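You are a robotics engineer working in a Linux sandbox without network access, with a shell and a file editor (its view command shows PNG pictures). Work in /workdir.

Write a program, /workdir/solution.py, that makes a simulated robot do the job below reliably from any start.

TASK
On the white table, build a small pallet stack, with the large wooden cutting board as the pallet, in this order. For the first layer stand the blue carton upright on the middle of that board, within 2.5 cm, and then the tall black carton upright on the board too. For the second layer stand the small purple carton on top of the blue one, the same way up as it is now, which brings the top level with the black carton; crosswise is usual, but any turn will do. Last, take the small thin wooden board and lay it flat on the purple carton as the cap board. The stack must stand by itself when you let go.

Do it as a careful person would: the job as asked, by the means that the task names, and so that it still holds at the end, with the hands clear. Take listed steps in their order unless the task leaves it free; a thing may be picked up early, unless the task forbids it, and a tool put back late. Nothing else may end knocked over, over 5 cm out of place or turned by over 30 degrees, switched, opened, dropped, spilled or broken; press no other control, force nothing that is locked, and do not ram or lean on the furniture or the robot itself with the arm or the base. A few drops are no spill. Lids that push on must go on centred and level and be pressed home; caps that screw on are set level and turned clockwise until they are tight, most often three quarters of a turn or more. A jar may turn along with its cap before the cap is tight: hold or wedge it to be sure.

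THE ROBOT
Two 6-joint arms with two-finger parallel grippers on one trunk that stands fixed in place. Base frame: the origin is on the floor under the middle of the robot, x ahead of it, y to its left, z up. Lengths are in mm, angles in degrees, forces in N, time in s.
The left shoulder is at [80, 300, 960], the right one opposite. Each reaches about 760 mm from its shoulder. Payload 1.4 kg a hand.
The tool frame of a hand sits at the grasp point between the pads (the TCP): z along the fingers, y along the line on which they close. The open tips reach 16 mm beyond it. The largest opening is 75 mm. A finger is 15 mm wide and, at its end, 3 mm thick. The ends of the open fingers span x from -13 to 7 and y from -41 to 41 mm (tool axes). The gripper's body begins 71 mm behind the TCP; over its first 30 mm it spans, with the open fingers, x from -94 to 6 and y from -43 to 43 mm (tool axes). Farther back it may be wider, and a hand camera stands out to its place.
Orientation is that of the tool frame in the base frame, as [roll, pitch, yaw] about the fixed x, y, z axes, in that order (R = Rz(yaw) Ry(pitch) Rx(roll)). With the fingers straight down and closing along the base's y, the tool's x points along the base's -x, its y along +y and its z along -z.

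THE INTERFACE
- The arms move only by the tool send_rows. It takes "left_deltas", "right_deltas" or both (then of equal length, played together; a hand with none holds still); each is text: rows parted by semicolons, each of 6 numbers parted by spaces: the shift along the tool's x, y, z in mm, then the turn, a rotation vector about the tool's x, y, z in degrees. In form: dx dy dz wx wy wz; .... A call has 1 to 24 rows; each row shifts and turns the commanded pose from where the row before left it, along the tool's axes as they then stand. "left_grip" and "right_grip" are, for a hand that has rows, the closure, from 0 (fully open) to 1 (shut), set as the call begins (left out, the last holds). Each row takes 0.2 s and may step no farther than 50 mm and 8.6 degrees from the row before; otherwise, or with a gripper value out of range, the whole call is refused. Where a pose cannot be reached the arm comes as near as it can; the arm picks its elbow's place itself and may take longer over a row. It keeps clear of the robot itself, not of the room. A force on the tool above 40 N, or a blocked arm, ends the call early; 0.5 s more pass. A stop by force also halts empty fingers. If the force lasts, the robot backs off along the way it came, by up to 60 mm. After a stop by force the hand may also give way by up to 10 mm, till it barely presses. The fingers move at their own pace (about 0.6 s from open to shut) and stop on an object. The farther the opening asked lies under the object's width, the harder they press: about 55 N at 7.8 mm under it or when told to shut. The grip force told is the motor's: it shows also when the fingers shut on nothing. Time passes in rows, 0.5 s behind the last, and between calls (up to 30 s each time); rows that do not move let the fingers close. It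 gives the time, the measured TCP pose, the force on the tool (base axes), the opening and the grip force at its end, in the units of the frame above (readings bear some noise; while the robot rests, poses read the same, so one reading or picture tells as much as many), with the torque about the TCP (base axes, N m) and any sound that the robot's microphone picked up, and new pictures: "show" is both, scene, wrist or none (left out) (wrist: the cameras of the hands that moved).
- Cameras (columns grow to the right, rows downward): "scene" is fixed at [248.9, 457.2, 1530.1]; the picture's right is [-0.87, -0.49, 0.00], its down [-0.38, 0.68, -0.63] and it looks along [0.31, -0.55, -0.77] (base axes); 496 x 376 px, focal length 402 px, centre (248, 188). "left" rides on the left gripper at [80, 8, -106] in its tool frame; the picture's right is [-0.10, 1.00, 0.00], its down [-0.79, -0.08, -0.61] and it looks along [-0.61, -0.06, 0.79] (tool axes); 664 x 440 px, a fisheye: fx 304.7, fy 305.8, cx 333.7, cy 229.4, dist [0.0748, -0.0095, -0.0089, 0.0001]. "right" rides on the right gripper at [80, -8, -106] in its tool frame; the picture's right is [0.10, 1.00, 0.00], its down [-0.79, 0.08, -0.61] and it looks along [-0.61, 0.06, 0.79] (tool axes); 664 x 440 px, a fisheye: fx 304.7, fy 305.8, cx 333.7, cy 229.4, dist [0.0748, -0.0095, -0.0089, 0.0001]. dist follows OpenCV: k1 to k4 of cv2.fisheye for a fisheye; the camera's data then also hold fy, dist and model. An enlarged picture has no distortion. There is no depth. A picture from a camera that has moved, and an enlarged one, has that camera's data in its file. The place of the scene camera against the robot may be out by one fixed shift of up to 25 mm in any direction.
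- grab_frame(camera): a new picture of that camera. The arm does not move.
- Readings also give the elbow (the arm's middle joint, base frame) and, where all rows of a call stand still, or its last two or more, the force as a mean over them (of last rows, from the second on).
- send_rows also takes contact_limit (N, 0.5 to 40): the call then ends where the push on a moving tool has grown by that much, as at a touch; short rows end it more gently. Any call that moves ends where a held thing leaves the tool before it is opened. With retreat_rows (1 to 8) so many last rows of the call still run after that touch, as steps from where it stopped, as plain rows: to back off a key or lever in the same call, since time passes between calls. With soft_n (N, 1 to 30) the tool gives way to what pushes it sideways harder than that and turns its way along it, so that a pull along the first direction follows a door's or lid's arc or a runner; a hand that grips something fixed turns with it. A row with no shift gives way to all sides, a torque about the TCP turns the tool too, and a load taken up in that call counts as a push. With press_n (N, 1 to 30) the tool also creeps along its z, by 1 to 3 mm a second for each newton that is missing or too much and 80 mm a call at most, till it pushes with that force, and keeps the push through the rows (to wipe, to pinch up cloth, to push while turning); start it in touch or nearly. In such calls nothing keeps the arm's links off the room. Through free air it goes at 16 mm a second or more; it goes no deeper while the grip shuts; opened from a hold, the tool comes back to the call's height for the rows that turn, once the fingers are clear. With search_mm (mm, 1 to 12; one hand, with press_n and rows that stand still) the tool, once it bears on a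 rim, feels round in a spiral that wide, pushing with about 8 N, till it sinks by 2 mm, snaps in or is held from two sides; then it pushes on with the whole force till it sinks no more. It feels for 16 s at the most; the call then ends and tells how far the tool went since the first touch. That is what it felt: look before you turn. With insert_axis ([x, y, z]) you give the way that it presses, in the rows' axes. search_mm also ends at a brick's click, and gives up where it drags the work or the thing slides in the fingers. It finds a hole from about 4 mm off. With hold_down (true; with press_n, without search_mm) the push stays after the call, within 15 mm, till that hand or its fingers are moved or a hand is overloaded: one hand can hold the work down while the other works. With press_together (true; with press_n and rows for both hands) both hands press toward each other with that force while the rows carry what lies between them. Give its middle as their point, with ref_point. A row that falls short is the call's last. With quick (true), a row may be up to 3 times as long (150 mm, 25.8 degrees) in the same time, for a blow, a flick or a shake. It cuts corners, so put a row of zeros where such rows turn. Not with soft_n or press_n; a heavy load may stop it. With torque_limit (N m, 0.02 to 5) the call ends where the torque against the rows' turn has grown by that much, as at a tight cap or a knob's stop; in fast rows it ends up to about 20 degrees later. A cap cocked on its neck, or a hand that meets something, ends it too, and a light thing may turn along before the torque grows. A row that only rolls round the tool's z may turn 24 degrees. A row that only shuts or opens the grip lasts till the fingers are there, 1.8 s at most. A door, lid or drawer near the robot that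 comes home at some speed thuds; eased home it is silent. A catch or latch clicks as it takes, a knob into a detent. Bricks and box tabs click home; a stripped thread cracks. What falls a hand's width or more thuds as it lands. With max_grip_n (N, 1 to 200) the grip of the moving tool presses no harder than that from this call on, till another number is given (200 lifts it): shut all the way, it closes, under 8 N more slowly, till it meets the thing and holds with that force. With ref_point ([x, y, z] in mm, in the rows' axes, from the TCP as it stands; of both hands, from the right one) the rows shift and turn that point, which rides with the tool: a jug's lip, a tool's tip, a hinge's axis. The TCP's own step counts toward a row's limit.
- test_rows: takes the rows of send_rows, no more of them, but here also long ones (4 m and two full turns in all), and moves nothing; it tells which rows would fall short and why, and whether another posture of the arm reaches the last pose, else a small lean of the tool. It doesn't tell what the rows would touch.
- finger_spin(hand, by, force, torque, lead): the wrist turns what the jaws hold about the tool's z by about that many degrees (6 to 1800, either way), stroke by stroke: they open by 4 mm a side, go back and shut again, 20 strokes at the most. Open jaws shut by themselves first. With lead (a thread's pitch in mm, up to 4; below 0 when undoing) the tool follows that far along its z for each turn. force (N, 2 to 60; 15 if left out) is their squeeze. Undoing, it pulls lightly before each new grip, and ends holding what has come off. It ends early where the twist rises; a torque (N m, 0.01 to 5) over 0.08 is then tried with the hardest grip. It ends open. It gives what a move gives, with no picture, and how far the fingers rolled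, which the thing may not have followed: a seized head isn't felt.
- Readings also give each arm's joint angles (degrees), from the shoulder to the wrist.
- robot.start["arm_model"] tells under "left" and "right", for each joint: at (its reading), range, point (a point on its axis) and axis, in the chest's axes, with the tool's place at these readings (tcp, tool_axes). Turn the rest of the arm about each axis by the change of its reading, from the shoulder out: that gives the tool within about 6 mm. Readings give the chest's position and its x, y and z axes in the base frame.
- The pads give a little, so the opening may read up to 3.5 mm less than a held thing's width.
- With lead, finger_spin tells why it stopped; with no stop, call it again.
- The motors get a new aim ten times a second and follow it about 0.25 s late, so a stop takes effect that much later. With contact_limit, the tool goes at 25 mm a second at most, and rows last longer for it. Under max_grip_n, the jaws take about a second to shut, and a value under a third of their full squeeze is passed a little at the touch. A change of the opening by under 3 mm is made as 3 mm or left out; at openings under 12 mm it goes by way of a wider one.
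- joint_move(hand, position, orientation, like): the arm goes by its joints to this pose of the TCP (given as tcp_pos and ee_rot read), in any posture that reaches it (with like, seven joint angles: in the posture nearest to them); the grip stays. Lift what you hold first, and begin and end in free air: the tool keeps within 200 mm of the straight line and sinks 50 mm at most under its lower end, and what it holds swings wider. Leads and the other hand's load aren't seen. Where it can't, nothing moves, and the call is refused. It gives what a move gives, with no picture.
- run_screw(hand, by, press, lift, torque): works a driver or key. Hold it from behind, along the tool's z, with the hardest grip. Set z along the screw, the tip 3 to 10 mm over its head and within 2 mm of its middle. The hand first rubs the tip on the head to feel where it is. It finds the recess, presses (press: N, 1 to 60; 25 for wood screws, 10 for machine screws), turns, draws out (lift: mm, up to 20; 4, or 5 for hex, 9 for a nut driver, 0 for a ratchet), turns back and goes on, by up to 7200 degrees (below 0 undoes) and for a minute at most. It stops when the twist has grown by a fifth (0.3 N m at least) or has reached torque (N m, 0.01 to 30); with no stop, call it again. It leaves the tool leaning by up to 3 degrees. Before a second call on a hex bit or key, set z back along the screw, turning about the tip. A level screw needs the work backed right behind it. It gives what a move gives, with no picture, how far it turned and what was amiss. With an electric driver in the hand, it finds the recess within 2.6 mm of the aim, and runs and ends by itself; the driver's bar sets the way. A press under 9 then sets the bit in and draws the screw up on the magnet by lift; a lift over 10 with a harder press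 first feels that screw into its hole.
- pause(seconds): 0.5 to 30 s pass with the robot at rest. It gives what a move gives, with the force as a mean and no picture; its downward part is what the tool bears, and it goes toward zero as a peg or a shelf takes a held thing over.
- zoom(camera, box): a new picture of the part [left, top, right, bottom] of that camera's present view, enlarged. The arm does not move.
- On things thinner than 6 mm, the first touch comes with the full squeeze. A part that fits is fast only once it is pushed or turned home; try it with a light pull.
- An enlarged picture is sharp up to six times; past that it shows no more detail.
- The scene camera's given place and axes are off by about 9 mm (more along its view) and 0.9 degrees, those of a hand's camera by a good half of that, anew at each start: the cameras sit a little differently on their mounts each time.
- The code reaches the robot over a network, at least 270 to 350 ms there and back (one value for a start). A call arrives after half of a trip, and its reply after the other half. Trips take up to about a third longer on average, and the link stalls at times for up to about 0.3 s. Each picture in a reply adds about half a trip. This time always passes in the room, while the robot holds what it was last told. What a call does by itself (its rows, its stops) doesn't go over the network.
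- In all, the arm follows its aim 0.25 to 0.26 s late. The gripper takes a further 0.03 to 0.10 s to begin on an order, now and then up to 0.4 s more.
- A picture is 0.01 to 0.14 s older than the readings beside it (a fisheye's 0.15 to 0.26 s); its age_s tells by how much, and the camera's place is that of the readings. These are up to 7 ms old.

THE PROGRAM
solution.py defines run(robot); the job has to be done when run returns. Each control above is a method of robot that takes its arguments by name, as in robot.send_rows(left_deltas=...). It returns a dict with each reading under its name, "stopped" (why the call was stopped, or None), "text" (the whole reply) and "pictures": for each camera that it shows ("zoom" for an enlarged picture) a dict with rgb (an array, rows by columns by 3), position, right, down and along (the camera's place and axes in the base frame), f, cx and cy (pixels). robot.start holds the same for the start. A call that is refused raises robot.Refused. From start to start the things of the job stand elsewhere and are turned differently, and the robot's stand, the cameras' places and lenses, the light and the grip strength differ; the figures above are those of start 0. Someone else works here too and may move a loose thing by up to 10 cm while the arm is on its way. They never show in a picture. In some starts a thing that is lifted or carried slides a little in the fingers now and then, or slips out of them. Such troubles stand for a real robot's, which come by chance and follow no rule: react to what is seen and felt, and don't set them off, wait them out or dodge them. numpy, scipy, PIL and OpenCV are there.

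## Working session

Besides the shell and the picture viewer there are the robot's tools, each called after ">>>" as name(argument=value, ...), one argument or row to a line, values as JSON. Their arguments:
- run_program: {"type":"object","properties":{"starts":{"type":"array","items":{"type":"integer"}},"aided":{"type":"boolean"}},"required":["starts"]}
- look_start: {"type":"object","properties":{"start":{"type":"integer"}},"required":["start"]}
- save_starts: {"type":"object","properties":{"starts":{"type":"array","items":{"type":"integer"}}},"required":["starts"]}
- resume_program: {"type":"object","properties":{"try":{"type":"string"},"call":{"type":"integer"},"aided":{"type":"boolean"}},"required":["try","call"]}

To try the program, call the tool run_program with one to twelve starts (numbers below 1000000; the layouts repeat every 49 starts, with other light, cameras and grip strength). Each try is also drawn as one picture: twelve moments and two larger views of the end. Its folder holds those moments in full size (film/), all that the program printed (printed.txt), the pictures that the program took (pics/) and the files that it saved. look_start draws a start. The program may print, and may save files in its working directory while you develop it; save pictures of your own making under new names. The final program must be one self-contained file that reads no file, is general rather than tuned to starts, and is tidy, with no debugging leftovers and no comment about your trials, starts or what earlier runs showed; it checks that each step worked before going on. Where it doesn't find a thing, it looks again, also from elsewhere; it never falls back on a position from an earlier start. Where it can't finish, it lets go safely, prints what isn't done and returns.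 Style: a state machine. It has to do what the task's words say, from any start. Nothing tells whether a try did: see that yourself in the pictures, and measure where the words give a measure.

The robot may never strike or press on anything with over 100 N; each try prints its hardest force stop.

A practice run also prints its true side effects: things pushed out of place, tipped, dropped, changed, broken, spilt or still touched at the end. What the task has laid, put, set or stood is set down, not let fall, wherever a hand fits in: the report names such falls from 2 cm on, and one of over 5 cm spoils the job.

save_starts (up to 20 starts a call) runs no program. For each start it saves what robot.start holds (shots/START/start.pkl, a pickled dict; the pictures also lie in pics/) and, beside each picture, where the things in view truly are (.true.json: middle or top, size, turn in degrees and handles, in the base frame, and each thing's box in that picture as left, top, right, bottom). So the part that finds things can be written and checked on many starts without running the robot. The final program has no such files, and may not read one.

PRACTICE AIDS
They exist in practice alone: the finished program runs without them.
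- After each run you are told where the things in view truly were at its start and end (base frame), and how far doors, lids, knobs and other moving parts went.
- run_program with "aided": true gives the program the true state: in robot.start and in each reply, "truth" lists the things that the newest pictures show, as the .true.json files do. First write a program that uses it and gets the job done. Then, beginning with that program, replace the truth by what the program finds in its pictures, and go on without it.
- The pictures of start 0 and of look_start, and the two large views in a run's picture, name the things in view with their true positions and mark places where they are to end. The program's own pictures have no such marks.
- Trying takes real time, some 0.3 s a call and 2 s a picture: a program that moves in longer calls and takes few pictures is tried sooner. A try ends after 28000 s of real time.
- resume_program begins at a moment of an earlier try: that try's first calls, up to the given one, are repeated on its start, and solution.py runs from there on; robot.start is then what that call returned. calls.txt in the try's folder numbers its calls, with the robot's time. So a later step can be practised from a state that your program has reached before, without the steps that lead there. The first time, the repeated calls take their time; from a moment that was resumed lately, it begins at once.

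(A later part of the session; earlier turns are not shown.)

```bash
cd /workdir; cat > /tmp/t1.py <<'E'
import json,pickle,numpy as np
for s in range(40):
    th={}
    for c in ['scene','left','right']:
        for t in json.load(open(f'shots/{s}/pics/000_{c}.true.json'))['things']:
            th.setdefault(t['name'],t)
    d=pickle.load(open(f'shots/{s}/start.pkl','rb'))
    p=d['pictures']['scene']
    print(s,'cam',p['position'],p['along'],p['f'],p['rgb'].shape,'L',d['left_tcp_pos'],'R',d['right_tcp_pos'],d['chest position'])
    for n,t in th.items():
        if 'centre' in t: print('    ',n,t['centre'],t['size'],t['yaw'],t['tilt'])
E
python3 /tmp/t1.py
```

```text
0 cam [ 248.9  457.2 1530.1] [ 0.3086 -0.5546 -0.7728] 401.5 (376, 496, 3) L [397.5, 302.8, 885.9] R [398.3, -303.0, 884.9] [-0.1, 0.1, 959.9]
     descaler box [691.0, 152.0, 825.0] [90.0, 50.0, 130.0] 0.0 0
     clip box [566.0, 94.0, 862.0] [70.0, 60.0, 205.0] 142.0 0
     cream charger box [525.0, -297.0, 795.0] [100.0, 40.0, 70.0] -170.0 0
     sandwich board [670.0, -320.0, 885.0] [190.0, 132.0, 10.0] 0.0 0
     caddy tin [670.0, -320.0, 820.0] [84.0, 84.0, 120.0] 0.0 0
     wooden board [617.0, -111.0, 767.0] [280.0, 200.0, 14.0] -15.0 0
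1 cam [ 435.2 -558.1 1583.2] [-0.0326  0.5996 -0.7996] 356.2 (376, 496, 3) L [498.4, 300.9, 874.4] R [397.6, -299.6, 884.5] [-0.1, 0.2, 960.1]
     descaler box [608.0, 164.0, 825.0] [90.0, 50.0, 130.0] 0.0 0
     clip box [433.0, 235.0, 862.0] [70.0, 60.0, 205.0] 108.0 0
     cream charger box [423.0, -334.0, 795.0] [100.0, 40.0, 70.0] 119.0 0
     sandwich board [620.0, -320.0, 885.0] [190.0, 132.0, 10.0] 0.0 0
     caddy tin [620.0, -320.0, 820.0] [84.0, 84.0, 120.0] 0.0 0
     wooden board [518.0, -50.0, 767.0] [280.0, 200.0, 14.0] 151.0 0
     menu wedge [700.0, 460.0, 665.0] [140.0, 260.0, 100.0] -90.0 0
     spare hopper [730.0, 620.0, 690.0] [120.0, 120.0, 150.0] 0.0 0
2 cam [ 527.5  562.8 1513.3] [-0.0021 -0.7049 -0.7093] 454.7 (376, 496, 3) L [305.4, 300.8, 884.5] R [397.4, -300.0, 884.4] [0.1, 0.0, 960.1]
     descaler box [694.0, 198.0, 825.0] [90.0, 50.0, 130.0] 0.0 0
     clip box [452.0, 248.0, 862.0] [70.0, 60.0, 205.0] -16.0 0
     cream charger box [462.0, -302.0, 795.0] [100.0, 40.0, 70.0] 8.0 0
     sandwich board [620.0, -320.0, 885.0] [190.0, 132.0, 10.0] 0.0 0
     caddy tin [620.0, -320.0, 820.0] [84.0, 84.0, 120.0] 0.0 0
     wooden board [639.0, -38.0, 767.0] [280.0, 200.0, 14.0] 96.0 0
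3 cam [ 474.8  522.  1588.3] [ 0.0848 -0.6104 -0.7876] 419.3 (376, 496, 3) L [304.8, 298.1, 885.1] R [398.6, -300.4, 884.6] [0.0, -0.0, 960.0]
     descaler box [619.0, 290.0, 825.0] [90.0, 50.0, 130.0] 0.0 0
     clip box [499.0, 290.0, 862.0] [70.0, 60.0, 205.0] 29.0 0
     cream charger box [572.0, -293.0, 795.0] [100.0, 40.0, 70.0] -114.0 0
     sandwich board [670.0, -270.0, 885.0] [190.0, 132.0, 10.0] 0.0 0
     caddy tin [670.0, -270.0, 820.0] [84.0, 84.0, 120.0] 0.0 0
     wooden board [625.0, 19.0, 767.0] [280.0, 200.0, 14.0] 50.0 0
4 cam [ 726.8 -683.9 1473.7] [-0.3241  0.6857 -0.6518] 407.2 (376, 496, 3) L [397.9, 296.7, 885.2] R [397.8, -299.5, 884.3] [0.1, 0.1, 959.9]
     descaler box [720.0, 200.0, 825.0] [90.0, 50.0, 130.0] 0.0 0
     clip box [506.0, 129.0, 862.0] [70.0, 60.0, 205.0] 43.0 0
     cream charger box [463.0, -384.0, 795.0] [100.0, 40.0, 70.0] -96.0 0
     sandwich board [620.0, -370.0, 885.0] [190.0, 132.0, 10.0] 0.0 0
     caddy tin [620.0, -370.0, 820.0] [84.0, 84.0, 120.0] 0.0 0
     wooden board [626.0, -92.0, 767.0] [280.0, 200.0, 14.0] -159.0 0
     menu wedge [700.0, 410.0, 665.0] [140.0, 260.0, 100.0] -90.0 0
5 cam [ 707.4  538.4 1513.6] [-0.1475 -0.6998 -0.6989] 470.5 (376, 496, 3) L [393.6, 299.0, 891.9] R [399.2, -299.6, 884.7] [-0.0, 0.0, 959.9]
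     descaler box [768.0, 166.0, 825.0] [90.0, 50.0, 130.0] 0.0 0
     clip box [498.0, 104.0, 862.0] [70.0, 60.0, 205.0] 7.0 0
     cream charger box [463.0, -409.0, 795.0] [100.0, 40.0, 70.0] -64.0 0
     sandwich board [670.0, -370.0, 885.0] [190.0, 132.0, 10.0] 0.0 0
     caddy tin [670.0, -370.0, 820.0] [84.0, 84.0, 120.0] 0.0 0
     wooden board [725.0, -140.0, 767.0] [280.0, 200.0, 14.0] 107.0 0
6 cam [ 553.3  631.3 1376.5] [-0.1289 -0.8039 -0.5807] 514.6 (376, 496, 3) L [305.9, 297.7, 885.7] R [397.2, -302.8, 884.6] [0.2, -0.2, 960.0]
     descaler box [564.0, 77.0, 825.0] [90.0, 50.0, 130.0] 0.0 0
     clip box [451.0, 250.0, 862.0] [70.0, 60.0, 205.0] 96.0 0
     cream charger box [465.0, -340.0, 795.0] [100.0, 40.0, 70.0] -85.0 0
     sandwich board [570.0, -320.0, 885.0] [190.0, 132.0, 10.0] 0.0 0
     caddy tin [570.0, -320.0, 820.0] [84.0, 84.0, 120.0] 0.0 0
     wooden board [501.0, -117.0, 767.0] [280.0, 200.0, 14.0] 0.0 0
7 cam [ 539.3 -596.1 1561.6] [-0.1391  0.6261 -0.7672] 380.5 (376, 496, 3) L [309.1, 302.4, 887.1] R [398.1, -299.1, 884.4] [-0.2, -0.1, 960.0]
     descaler box [484.0, 129.0, 825.0] [90.0, 50.0, 130.0] 0.0 0
     clip box [512.0, 237.0, 862.0] [70.0, 60.0, 205.0] 99.0 0
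     cream charger box [493.0, -327.0, 795.0] [100.0, 40.0, 70.0] 52.0 0
     sandwich board [620.0, -320.0, 885.0] [190.0, 132.0, 10.0] 0.0 0
     caddy tin [620.0, -320.0, 820.0] [84.0, 84.0, 120.0] 0.0 0
     wooden board [571.0, -44.0, 767.0] [280.0, 200.0, 14.0] -4.0 0
8 cam [ 575.3  398.1 1632.5] [-0.1682 -0.5328 -0.8293] 487.6 (376, 496, 3) L [394.6, 299.4, 887.2] R [397.6, -302.9, 884.5] [0.1, -0.1, 959.9]
     descaler box [536.0, 148.0, 825.0] [90.0, 50.0, 130.0] 0.0 0
     clip box [424.0, 194.0, 862.0] [70.0, 60.0, 205.0] -14.0 0
     cream charger box [531.0, -315.0, 795.0] [100.0, 40.0, 70.0] -105.0 0
     sandwich board [620.0, -370.0, 885.0] [190.0, 132.0, 10.0] 0.0 0
     caddy tin [620.0, -370.0, 820.0] [84.0, 84.0, 120.0] 0.0 0
     wooden board [584.0, -75.0, 767.0] [280.0, 200.0, 14.0] 178.0 0
     menu wedge [700.0, 410.0, 665.0] [140.0, 260.0, 100.0] -90.0 0
9 cam [ 532.7  483.2 1598.4] [-0.0015 -0.5889 -0.8082] 442.1 (376, 496, 3) L [396.4, 302.3, 885.5] R [397.9, -302.8, 884.5] [-0.1, 0.2, 960.1]
     descaler box [684.0, 248.0, 825.0] [90.0, 50.0, 130.0] 0.0 0
     clip box [484.0, 147.0, 862.0] [70.0, 60.0, 205.0] 168.0 0
     cream charger box [503.0, -266.0, 795.0] [100.0, 40.0, 70.0] -149.0 0
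     sandwich board [620.0, -320.0, 885.0] [190.0, 132.0, 10.0] 0.0 0
     caddy tin [620.0, -320.0, 820.0] [84.0, 84.0, 120.0] 0.0 0
     wooden board [621.0, -76.0, 767.0] [280.0, 200.0, 14.0] 0.0 0
     menu wedge [700.0, 460.0, 665.0] [140.0, 260.0, 100.0] -90.0 0
10 cam [ 448.5 -591.2 1504.4] [ 0.0201  0.6762 -0.7364] 373.8 (376, 496, 3) L [397.3, 299.7, 885.7] R [398.6, -303.3, 884.7] [-0.1, -0.1, 959.9]
     descaler box [655.0, 103.0, 825.0] [90.0, 50.0, 130.0] 0.0 0
     clip box [564.0, 228.0, 862.0] [70.0, 60.0, 205.0] 151.0 0
     cream charger box [509.0, -308.0, 795.0] [100.0, 40.0, 70.0] -148.0 0
     sandwich board [620.0, -270.0, 885.0] [190.0, 132.0, 10.0] 0.0 0
     caddy tin [620.0, -270.0, 820.0] [84.0, 84.0, 120.0] 0.0 0
     wooden board [483.0, 3.0, 767.0] [280.0, 200.0, 14.0] -96.0 0
11 cam [ 474.1 1091.6 1706.4] [-0.0046 -0.8066 -0.591 ] 516.5 (376, 496, 3) L [323.8, 539.2, 881.8] R [396.3, -302.8, 884.7] [-0.1, -0.1, 960.0]
     descaler box [609.0, 284.0, 825.0] [90.0, 50.0, 130.0] 0.0 0
     clip box [425.0, 236.0, 862.0] [70.0, 60.0, 205.0] 60.0 0
     cream charger box [419.0, -236.0, 795.0] [100.0, 40.0, 70.0] -85.0 0
     sandwich board [620.0, -270.0, 885.0] [190.0, 132.0, 10.0] 0.0 0
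     caddy tin [620.0, -270.0, 820.0] [84.0, 84.0, 120.0] 0.0 0
     wooden board [581.0, 28.0, 767.0] [280.0, 200.0, 14.0] 160.0 0
12 cam [ 736.6  358.4 1604.1] [-0.3174 -0.4204 -0.85  ] 379.1 (376, 496, 3) L [399.4, 301.0, 885.4] R [397.0, -303.5, 884.6] [-0.0, -0.1, 959.9]
     descaler box [630.0, 237.0, 825.0] [90.0, 50.0, 130.0] 0.0 0
     clip box [449.0, 174.0, 862.0] [70.0, 60.0, 205.0] -89.0 0
     cream charger box [495.0, -267.0, 795.0] [100.0, 40.0, 70.0] -128.0 0
     sandwich board [620.0, -270.0, 885.0] [190.0, 132.0, 10.0] 0.0 0
     caddy tin [620.0, -270.0, 820.0] [84.0, 84.0, 120.0] 0.0 0
     wooden board [586.0, 20.0, 767.0] [280.0, 200.0, 14.0] -179.0 0
13 cam [ 158.7  354.9 1619. ] [ 0.3099 -0.4729 -0.8248] 511.2 (376, 496, 3) L [302.6, 302.0, 888.0] R [397.5, -299.5, 884.7] [-0.1, 0.1, 960.1]
     descaler box [578.0, 154.0, 825.0] [90.0, 50.0, 130.0] 0.0 0
     clip box [434.0, 193.0, 862.0] [70.0, 60.0, 205.0] 50.0 0
     cream charger box [417.0, -248.0, 795.0] [100.0, 40.0, 70.0] 114.0 0
     sandwich board [620.0, -370.0, 885.0] [190.0, 132.0, 10.0] 0.0 0
     caddy tin [620.0, -370.0, 820.0] [84.0, 84.0, 120.0] 0.0 0
     wooden board [596.0, -45.0, 767.0] [280.0, 200.0, 14.0] -173.0 0
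14 cam [ 293.5 -732.5 1851.1] [ 0.1522  0.595  -0.7892] 499.3 (376, 496, 3) L [397.3, 298.1, 884.4] R [395.6, -299.8, 884.3] [-0.0, -0.1, 960.2]
     descaler box [590.0, 179.0, 825.0] [90.0, 50.0, 130.0] 0.0 0
     clip box [377.0, 196.0, 862.0] [70.0, 60.0, 205.0] 7.0 0
     cream charger box [452.0, -314.0, 795.0] [100.0, 40.0, 70.0] 127.0 0
     sandwich board [570.0, -320.0, 885.0] [190.0, 132.0, 10.0] 0.0 0
     caddy tin [570.0, -320.0, 820.0] [84.0, 84.0, 120.0] 0.0 0
     wooden board [509.0, -67.0, 767.0] [280.0, 200.0, 14.0] 79.0 0
     menu wedge [650.0, 460.0, 665.0] [140.0, 260.0, 100.0] -90.0 0
15 cam [ 714.8  369.1 1604. ] [-0.2618 -0.4735 -0.841 ] 393.9 (376, 496, 3) L [397.6, 301.3, 885.4] R [394.1, -302.5, 884.6] [0.2, -0.0, 960.1]
     descaler box [661.0, 193.0, 825.0] [90.0, 50.0, 130.0] 0.0 0
     clip box [522.0, 187.0, 862.0] [70.0, 60.0, 205.0] 75.0 0
     cream charger box [473.0, -286.0, 795.0] [100.0, 40.0, 70.0] -137.0 0
     sandwich board [620.0, -320.0, 885.0] [190.0, 132.0, 10.0] 0.0 0
     caddy tin [620.0, -320.0, 820.0] [84.0, 84.0, 120.0] 0.0 0
     wooden board [618.0, -6.0, 767.0] [280.0, 200.0, 14.0] -7.0 0
     menu wedge [700.0, 460.0, 665.0] [140.0, 260.0, 100.0] -90.0 0
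16 cam [ 226.   436.1 1580.6] [ 0.2956 -0.5054 -0.8107] 423.8 (376, 496, 3) L [394.1, 303.0, 889.6] R [397.5, -300.9, 884.6] [-0.0, -0.1, 959.9]
     descaler box [696.0, 193.0, 825.0] [90.0, 50.0, 130.0] 0.0 0
     clip box [451.0, 157.0, 862.0] [70.0, 60.0, 205.0] -162.0 0
     cream charger box [434.0, -274.0, 795.0] [100.0, 40.0, 70.0] 159.0 0
     sandwich board [570.0, -320.0, 885.0] [190.0, 132.0, 10.0] 0.0 0
     caddy tin [570.0, -320.0, 820.0] [84.0, 84.0, 120.0] 0.0 0
     wooden board [595.0, -59.0, 767.0] [280.0, 200.0, 14.0] 86.0 0
     menu wedge [650.0, 460.0, 665.0] [140.0, 260.0, 100.0] -90.0 0
17 cam [ 323.1 -568.2 1627.4] [ 0.1465  0.5375 -0.8304] 340.9 (376, 496, 3) L [398.2, 300.0, 885.7] R [397.2, -302.7, 884.5] [0.2, 0.1, 960.2]
     descaler box [529.0, 128.0, 825.0] [90.0, 50.0, 130.0] 0.0 0
     clip box [418.0, 176.0, 862.0] [70.0, 60.0, 205.0] 36.0 0
     cream charger box [427.0, -403.0, 795.0] [100.0, 40.0, 70.0] -138.0 0
     sandwich board [570.0, -370.0, 885.0] [190.0, 132.0, 10.0] 0.0 0
     caddy tin [570.0, -370.0, 820.0] [84.0, 84.0, 120.0] 0.0 0
     wooden board [476.0, -43.0, 767.0] [280.0, 200.0, 14.0] -5.0 0
     menu wedge [650.0, 410.0, 665.0] [140.0, 260.0, 100.0] -90.0 0
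     spare hopper [680.0, 570.0, 690.0] [120.0, 120.0, 150.0] 0.0 0
18 cam [ 642.8  870.9 1655.5] [-0.0859 -0.7898 -0.6074] 516.5 (376, 496, 3) L [496.7, 302.2, 884.7] R [397.3, -299.6, 884.4] [0.1, -0.1, 959.8]
     descaler box [724.0, 158.0, 825.0] [90.0, 50.0, 130.0] 0.0 0
     clip box [427.0, 209.0, 862.0] [70.0, 60.0, 205.0] 2.0 0
     cream charger box [495.0, -343.0, 795.0] [100.0, 40.0, 70.0] -176.0 0
     sandwich board [620.0, -320.0, 885.0] [190.0, 132.0, 10.0] 0.0 0
     caddy tin [620.0, -320.0, 820.0] [84.0, 84.0, 120.0] 0.0 0
     wooden board [577.0, -49.0, 767.0] [280.0, 200.0, 14.0] 85.0 0
     menu wedge [700.0, 460.0, 665.0] [140.0, 260.0, 100.0] -90.0 0
     spare hopper [730.0, 620.0, 690.0] [120.0, 120.0, 150.0] 0.0 0
19 cam [ 431.2  462.  1607. ] [-0.0088 -0.5422 -0.8402] 405.1 (376, 496, 3) L [308.2, 300.9, 884.6] R [397.3, -299.7, 884.1] [-0.1, -0.0, 960.1]
     descaler box [484.0, 172.0, 825.0] [90.0, 50.0, 130.0] 0.0 0
     clip box [508.0, 288.0, 862.0] [70.0, 60.0, 205.0] -69.0 0
     cream charger box [445.0, -257.0, 795.0] [100.0, 40.0, 70.0] -39.0 0
     sandwich board [620.0, -270.0, 885.0] [190.0, 132.0, 10.0] 0.0 0
     caddy tin [620.0, -270.0, 820.0] [84.0, 84.0, 120.0] 0.0 0
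     wooden board [596.0, 9.0, 767.0] [280.0, 200.0, 14.0] 3.0 0
20 cam [ 663.5  933.8 1613. ] [-0.086  -0.8053 -0.5866] 516.5 (376, 496, 3) L [398.7, 298.7, 885.8] R [397.4, -302.4, 884.6] [0.0, -0.0, 960.0]
     descaler box [741.0, 241.0, 825.0] [90.0, 50.0, 130.0] 0.0 0
     clip box [468.0, 174.0, 862.0] [70.0, 60.0, 205.0] 42.0 0
     cream charger box [506.0, -308.0, 795.0] [100.0, 40.0, 70.0] -19.0 0
     sandwich board [670.0, -320.0, 885.0] [190.0, 132.0, 10.0] 0.0 0
     caddy tin [670.0, -320.0, 820.0] [84.0, 84.0, 120.0] 0.0 0
     wooden board [676.0, -22.0, 767.0] [280.0, 200.0, 14.0] 176.0 0
21 cam [ 637.8 -658.6 1488.8] [-0.2608  0.6687 -0.6962] 370.6 (376, 496, 3) L [396.7, 302.8, 885.8] R [397.7, -302.6, 884.5] [0.1, 0.0, 959.9]
     descaler box [630.0, 179.0, 825.0] [90.0, 50.0, 130.0] 0.0 0
     clip box [475.0, 136.0, 862.0] [70.0, 60.0, 205.0] -142.0 0
     cream charger box [461.0, -317.0, 795.0] [100.0, 40.0, 70.0] -114.0 0
     sandwich board [620.0, -370.0, 885.0] [190.0, 132.0, 10.0] 0.0 0
     caddy tin [620.0, -370.0, 820.0] [84.0, 84.0, 120.0] 0.0 0
     wooden board [545.0, -73.0, 767.0] [280.0, 200.0, 14.0] -171.0 0
     menu wedge [700.0, 410.0, 665.0] [140.0, 260.0, 100.0] -90.0 0
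22 cam [ 297.5  772.8 1801. ] [ 0.0866 -0.6536 -0.7519] 516.5 (376, 496, 3) L [496.9, 299.0, 887.4] R [397.4, -303.0, 884.2] [-0.1, -0.2, 960.0]
     descaler box [544.0, 291.0, 825.0] [90.0, 50.0, 130.0] 0.0 0
     clip box [420.0, 242.0, 862.0] [70.0, 60.0, 205.0] 45.0 0
     cream charger box [406.0, -250.0, 795.0] [100.0, 40.0, 70.0] 58.0 0
     sandwich board [620.0, -270.0, 885.0] [190.0, 132.0, 10.0] 0.0 0
     caddy tin [620.0, -270.0, 820.0] [84.0, 84.0, 120.0] 0.0 0
     wooden board [573.0, -64.0, 767.0] [280.0, 200.0, 14.0] 3.0 0
     menu wedge [700.0, 510.0, 665.0] [140.0, 260.0, 100.0] -90.0 0
23 cam [ 259.2 -532.8 1593.2] [ 0.2836  0.5467 -0.7879] 371.2 (376, 496, 3) L [397.0, 302.7, 885.7] R [398.7, -299.2, 884.6] [0.1, 0.1, 959.9]
     descaler box [733.0, 50.0, 825.0] [90.0, 50.0, 130.0] 0.0 0
     clip box [542.0, 150.0, 862.0] [70.0, 60.0, 205.0] -40.0 0
     cream charger box [477.0, -341.0, 795.0] [100.0, 40.0, 70.0] 61.0 0
     sandwich board [620.0, -370.0, 885.0] [190.0, 132.0, 10.0] 0.0 0
     caddy tin [620.0, -370.0, 820.0] [84.0, 84.0, 120.0] 0.0 0
     wooden board [492.0, -38.0, 767.0] [280.0, 200.0, 14.0] -6.0 0
     menu wedge [700.0, 410.0, 665.0] [140.0, 260.0, 100.0] -90.0 0
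24 cam [ 271.7 -613.1 1596.1] [ 0.2665  0.5546 -0.7883] 348.9 (376, 496, 3) L [398.2, 299.5, 885.6] R [397.1, -302.8, 884.8] [-0.1, -0.0, 960.0]
     descaler box [597.0, 96.0, 825.0] [90.0, 50.0, 130.0] 0.0 0
     clip box [517.0, 199.0, 862.0] [70.0, 60.0, 205.0] 108.0 0
     cream charger box [457.0, -432.0, 795.0] [100.0, 40.0, 70.0] -86.0 0
     sandwich board [620.0, -370.0, 885.0] [190.0, 132.0, 10.0] 0.0 0
     caddy tin [620.0, -370.0, 820.0] [84.0, 84.0, 120.0] 0.0 0
     wooden board [609.0, -121.0, 767.0] [280.0, 200.0, 14.0] -168.0 0
     menu wedge [700.0, 410.0, 665.0] [140.0, 260.0, 100.0] -90.0 0
25 cam [ 283.7 -920.4 1729.3] [ 0.1742  0.7238 -0.6676] 516.5 (376, 496, 3) L [397.5, 302.8, 886.1] R [398.2, -299.8, 884.9] [-0.2, -0.1, 960.1]
     descaler box [668.0, 163.0, 825.0] [90.0, 50.0, 130.0] 0.0 0
     clip box [516.0, 195.0, 862.0] [70.0, 60.0, 205.0] 44.0 0
     cream charger box [444.0, -335.0, 795.0] [100.0, 40.0, 70.0] -88.0 0
     sandwich board [620.0, -370.0, 885.0] [190.0, 132.0, 10.0] 0.0 0
     caddy tin [620.0, -370.0, 820.0] [84.0, 84.0, 120.0] 0.0 0
     wooden board [629.0, -103.0, 767.0] [280.0, 200.0, 14.0] 38.0 0
     menu wedge [700.0, 410.0, 665.0] [140.0, 260.0, 100.0] -90.0 0
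26 cam [ 272.9  429.8 1552.6] [ 0.256  -0.5213 -0.8141] 408.4 (376, 496, 3) L [398.6, 303.1, 885.4] R [399.1, -303.0, 885.1] [-0.0, -0.0, 960.0]
     descaler box [716.0, 111.0, 825.0] [90.0, 50.0, 130.0] 0.0 0
     clip box [483.0, 130.0, 862.0] [70.0, 60.0, 205.0] 89.0 0
     cream charger box [478.0, -258.0, 795.0] [100.0, 40.0, 70.0] 8.0 0
     sandwich board [620.0, -270.0, 885.0] [190.0, 132.0, 10.0] 0.0 0
     caddy tin [620.0, -270.0, 820.0] [84.0, 84.0, 120.0] 0.0 0
     wooden board [600.0, -97.0, 767.0] [280.0, 200.0, 14.0] -176.0 0
27 cam [ 609.4  451.5 1637.3] [-0.1589 -0.5284 -0.834 ] 428.8 (376, 496, 3) L [305.8, 302.3, 884.8] R [395.1, -300.0, 884.4] [-0.1, 0.1, 959.9]
     descaler box [581.0, 238.0, 825.0] [90.0, 50.0, 130.0] 0.0 0
     clip box [479.0, 206.0, 862.0] [70.0, 60.0, 205.0] -124.0 0
     cream charger box [559.0, -312.0, 795.0] [100.0, 40.0, 70.0] -10.0 0
     sandwich board [670.0, -320.0, 885.0] [190.0, 132.0, 10.0] 0.0 0
     caddy tin [670.0, -320.0, 820.0] [84.0, 84.0, 120.0] 0.0 0
     wooden board [517.0, -42.0, 767.0] [280.0, 200.0, 14.0] -103.0 0
28 cam [ 348.5  648.4 1371.3] [ 0.1646 -0.8438 -0.5107] 516.5 (376, 496, 3) L [307.1, 302.3, 885.1] R [396.6, -302.8, 884.6] [-0.2, 0.1, 960.1]
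     descaler box [671.0, 87.0, 825.0] [90.0, 50.0, 130.0] 0.0 0
     clip box [462.0, 215.0, 862.0] [70.0, 60.0, 205.0] 118.0 0
     cream charger box [452.0, -368.0, 795.0] [100.0, 40.0, 70.0] 12.0 0
     sandwich board [620.0, -320.0, 885.0] [190.0, 132.0, 10.0] 0.0 0
     caddy tin [620.0, -320.0, 820.0] [84.0, 84.0, 120.0] 0.0 0
     wooden board [592.0, -91.0, 767.0] [280.0, 200.0, 14.0] 175.0 0
29 cam [ 735.5  633.6 1382.9] [-0.2859 -0.7964 -0.5329] 516.5 (376, 496, 3) L [307.3, 301.9, 885.6] R [398.0, -302.8, 884.9] [0.1, -0.0, 960.1]
     descaler box [732.0, 116.0, 825.0] [90.0, 50.0, 130.0] 0.0 0
     clip box [427.0, 206.0, 862.0] [70.0, 60.0, 205.0] -163.0 0
     cream charger box [484.0, -345.0, 795.0] [100.0, 40.0, 70.0] -166.0 0
     sandwich board [620.0, -320.0, 885.0] [190.0, 132.0, 10.0] 0.0 0
     caddy tin [620.0, -320.0, 820.0] [84.0, 84.0, 120.0] 0.0 0
     wooden board [479.0, -32.0, 767.0] [280.0, 200.0, 14.0] 92.0 0
30 cam [ 687.7  494.7 1561.6] [-0.2039 -0.6093 -0.7663] 466.1 (376, 496, 3) L [396.7, 303.5, 885.8] R [398.0, -302.9, 884.9] [0.0, -0.0, 960.0]
     descaler box [692.0, 178.0, 825.0] [90.0, 50.0, 130.0] 0.0 0
     clip box [438.0, 195.0, 862.0] [70.0, 60.0, 205.0] -166.0 0
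     cream charger box [411.0, -234.0, 795.0] [100.0, 40.0, 70.0] 65.0 0
     sandwich board [620.0, -270.0, 885.0] [190.0, 132.0, 10.0] 0.0 0
     caddy tin [620.0, -270.0, 820.0] [84.0, 84.0, 120.0] 0.0 0
     wooden board [660.0, -42.0, 767.0] [280.0, 200.0, 14.0] -8.0 0
31 cam [ 686.1  812.8 1688.8] [-0.1819 -0.7432 -0.6439] 516.5 (376, 496, 3) L [398.4, 300.1, 886.2] R [399.1, -300.7, 884.6] [0.1, -0.0, 960.0]
     descaler box [698.0, 110.0, 825.0] [90.0, 50.0, 130.0] 0.0 0
     clip box [580.0, 146.0, 862.0] [70.0, 60.0, 205.0] 37.0 0
     cream charger box [483.0, -274.0, 795.0] [100.0, 40.0, 70.0] 136.0 0
     sandwich board [620.0, -320.0, 885.0] [190.0, 132.0, 10.0] 0.0 0
     caddy tin [620.0, -320.0, 820.0] [84.0, 84.0, 120.0] 0.0 0
     wooden board [482.0, -61.0, 767.0] [280.0, 200.0, 14.0] -168.0 0
     menu wedge [700.0, 460.0, 665.0] [140.0, 260.0, 100.0] -90.0 0
32 cam [ 581.6 -636.7 1553.9] [-0.2709  0.6369 -0.7218] 396.7 (376, 496, 3) L [397.1, 303.5, 884.9] R [397.9, -299.5, 884.5] [-0.1, 0.1, 959.9]
     descaler box [546.0, 190.0, 825.0] [90.0, 50.0, 130.0] 0.0 0
     clip box [352.0, 177.0, 862.0] [70.0, 60.0, 205.0] 23.0 0
     cream charger box [367.0, -372.0, 795.0] [100.0, 40.0, 70.0] 63.0 0
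     sandwich board [570.0, -320.0, 885.0] [190.0, 132.0, 10.0] 0.0 0
     caddy tin [570.0, -320.0, 820.0] [84.0, 84.0, 120.0] 0.0 0
     wooden board [594.0, -85.0, 767.0] [280.0, 200.0, 14.0] 166.0 0
     menu wedge [650.0, 460.0, 665.0] [140.0, 260.0, 100.0] -90.0 0
33 cam [ 590.3 -611.2 1518.8] [-0.1872  0.6337 -0.7506] 417.2 (376, 496, 3) L [397.5, 303.1, 885.1] R [397.6, -302.7, 884.3] [-0.1, -0.2, 960.0]
     descaler box [707.0, 60.0, 825.0] [90.0, 50.0, 130.0] 0.0 0
     clip box [522.0, 170.0, 862.0] [70.0, 60.0, 205.0] -154.0 0
     cream charger box [442.0, -334.0, 795.0] [100.0, 40.0, 70.0] 142.0 0
     sandwich board [620.0, -320.0, 885.0] [190.0, 132.0, 10.0] 0.0 0
     caddy tin [620.0, -320.0, 820.0] [84.0, 84.0, 120.0] 0.0 0
     wooden board [484.0, -35.0, 767.0] [280.0, 200.0, 14.0] -16.0 0
     menu wedge [700.0, 460.0, 665.0] [140.0, 260.0, 100.0] -90.0 0
34 cam [ 550.3  981.  2121. ] [-0.0644 -0.6498 -0.7574] 516.5 (376, 496, 3) L [498.0, 302.8, 886.2] R [397.6, -302.7, 884.8] [-0.0, 0.1, 960.2]
     descaler box [664.0, 169.0, 825.0] [90.0, 50.0, 130.0] 0.0 0
     clip box [354.0, 231.0, 862.0] [70.0, 60.0, 205.0] -147.0 0
     cream charger box [417.0, -251.0, 795.0] [100.0, 40.0, 70.0] -112.0 0
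     sandwich board [570.0, -270.0, 885.0] [190.0, 132.0, 10.0] 0.0 0
     caddy tin [570.0, -270.0, 820.0] [84.0, 84.0, 120.0] 0.0 0
     wooden board [463.0, -17.0, 767.0] [280.0, 200.0, 14.0] -2.0 0
     menu wedge [650.0, 510.0, 665.0] [140.0, 260.0, 100.0] -90.0 0
35 cam [ 643.9  535.6 1496.7] [-0.1826 -0.7006 -0.6897] 516.5 (376, 496, 3) L [397.3, 302.6, 886.2] R [397.9, -302.2, 884.7] [-0.0, -0.1, 960.1]
     descaler box [627.0, 143.0, 825.0] [90.0, 50.0, 130.0] 0.0 0
     clip box [513.0, 115.0, 862.0] [70.0, 60.0, 205.0] 21.0 0
     cream charger box [473.0, -324.0, 795.0] [100.0, 40.0, 70.0] -33.0 0
     sandwich board [620.0, -370.0, 885.0] [190.0, 132.0, 10.0] 0.0 0
     caddy tin [620.0, -370.0, 820.0] [84.0, 84.0, 120.0] 0.0 0
     wooden board [624.0, -131.0, 767.0] [280.0, 200.0, 14.0] 13.0 0
     menu wedge [700.0, 410.0, 665.0] [140.0, 260.0, 100.0] -90.0 0
36 cam [  157.9 -1118.1  2086.3] [ 0.1669  0.6691 -0.7242] 516.5 (376, 496, 3) L [398.1, 297.2, 884.9] R [397.6, -299.7, 884.6] [0.2, -0.0, 960.2]
     descaler box [603.0, 120.0, 825.0] [90.0, 50.0, 130.0] 0.0 0
     clip box [404.0, 174.0, 862.0] [70.0, 60.0, 205.0] 144.0 0
     cream charger box [357.0, -227.0, 795.0] [100.0, 40.0, 70.0] 174.0 0
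     sandwich board [570.0, -370.0, 885.0] [190.0, 132.0, 10.0] 0.0 0
     caddy tin [570.0, -370.0, 820.0] [84.0, 84.0, 120.0] 0.0 0
     wooden board [579.0, -68.0, 767.0] [280.0, 200.0, 14.0] -8.0 0
     menu wedge [650.0, 410.0, 665.0] [140.0, 260.0, 100.0] -90.0 0
     spare hopper [680.0, 570.0, 690.0] [120.0, 120.0, 150.0] 0.0 0
37 cam [ 586.5  703.4 1845.1] [-0.049  -0.6672 -0.7433] 516.5 (376, 496, 3) L [398.2, 302.8, 885.9] R [398.2, -302.8, 884.5] [0.0, -0.1, 960.2]
     descaler box [735.0, 74.0, 825.0] [90.0, 50.0, 130.0] 0.0 0
     clip box [508.0, 110.0, 862.0] [70.0, 60.0, 205.0] -77.0 0
     cream charger box [492.0, -302.0, 795.0] [100.0, 40.0, 70.0] 172.0 0
     sandwich board [670.0, -370.0, 885.0] [190.0, 132.0, 10.0] 0.0 0
     wooden board [557.0, -111.0, 767.0] [280.0, 200.0, 14.0] -21.0 0
     caddy tin [670.0, -370.0, 820.0] [84.0, 84.0, 120.0] 0.0 0
38 cam [ 608.2  595.1 1482.3] [-0.0723 -0.7352 -0.674 ] 473.8 (376, 496, 3) L [397.7, 300.1, 885.4] R [397.4, -299.3, 884.4] [0.0, -0.0, 960.0]
     descaler box [752.0, 213.0, 825.0] [90.0, 50.0, 130.0] 0.0 0
     clip box [607.0, 212.0, 862.0] [70.0, 60.0, 205.0] -54.0 0
     cream charger box [493.0, -284.0, 795.0] [100.0, 40.0, 70.0] -18.0 0
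     sandwich board [620.0, -320.0, 885.0] [190.0, 132.0, 10.0] 0.0 0
     caddy tin [620.0, -320.0, 820.0] [84.0, 84.0, 120.0] 0.0 0
     wooden board [508.0, -57.0, 767.0] [280.0, 200.0, 14.0] -152.0 0
     menu wedge [700.0, 460.0, 665.0] [140.0, 260.0, 100.0] -90.0 0
39 cam [ 251.  -700.1 1445.5] [ 0.303   0.7667 -0.566 ] 419.3 (376, 496, 3) L [397.9, 300.5, 885.4] R [398.3, -303.1, 884.5] [0.0, -0.0, 960.1]
     descaler box [674.0, 247.0, 825.0] [90.0, 50.0, 130.0] 0.0 0
     clip box [411.0, 142.0, 862.0] [70.0, 60.0, 205.0] 78.0 0
     cream charger box [360.0, -219.0, 795.0] [100.0, 40.0, 70.0] 149.0 0
     sandwich board [570.0, -270.0, 885.0] [190.0, 132.0, 10.0] 0.0 0
     caddy tin [570.0, -270.0, 820.0] [84.0, 84.0, 120.0] 0.0 0
     wooden board [430.0, -39.0, 767.0] [280.0, 200.0, 14.0] -11.0 0
     menu wedge [650.0, 510.0, 665.0] [140.0, 260.0, 100.0] -90.0 0
```

```bash
cd /workdir; mkdir -p dev view; cat > dev/mont.py <<'E'
import pickle,numpy as np,cv2,sys
def mont(ims,cols):
    h=max(i.shape[0] for i in ims);w=max(i.shape[1] for i in ims)
    rows=(len(ims)+cols-1)//cols
    M=np.zeros((rows*h,cols*w,3),np.uint8)
    for k,i in enumerate(ims):
        M[k//cols*h:k//cols*h+i.shape[0],k%cols*w:k%cols*w+i.shape[1]]=i
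    return M
if __name__=='__main__':
  for b in range(0,40,12):
    ims=[]
    for s in range(b,min(40,b+12)):
        d=pickle.load(open(f'shots/{s}/start.pkl','rb'))
        im=d['pictures']['scene']['rgb'][:,:,::-1].copy()
        cv2.putText(im,str(s),(5,25),0,0.9,(0,255,255),2)
        ims.append(im)
    cv2.imwrite(f'view/m{b}.png',mont(ims,4))
E
python3 dev/mont.py
```

```text
(no output)
```

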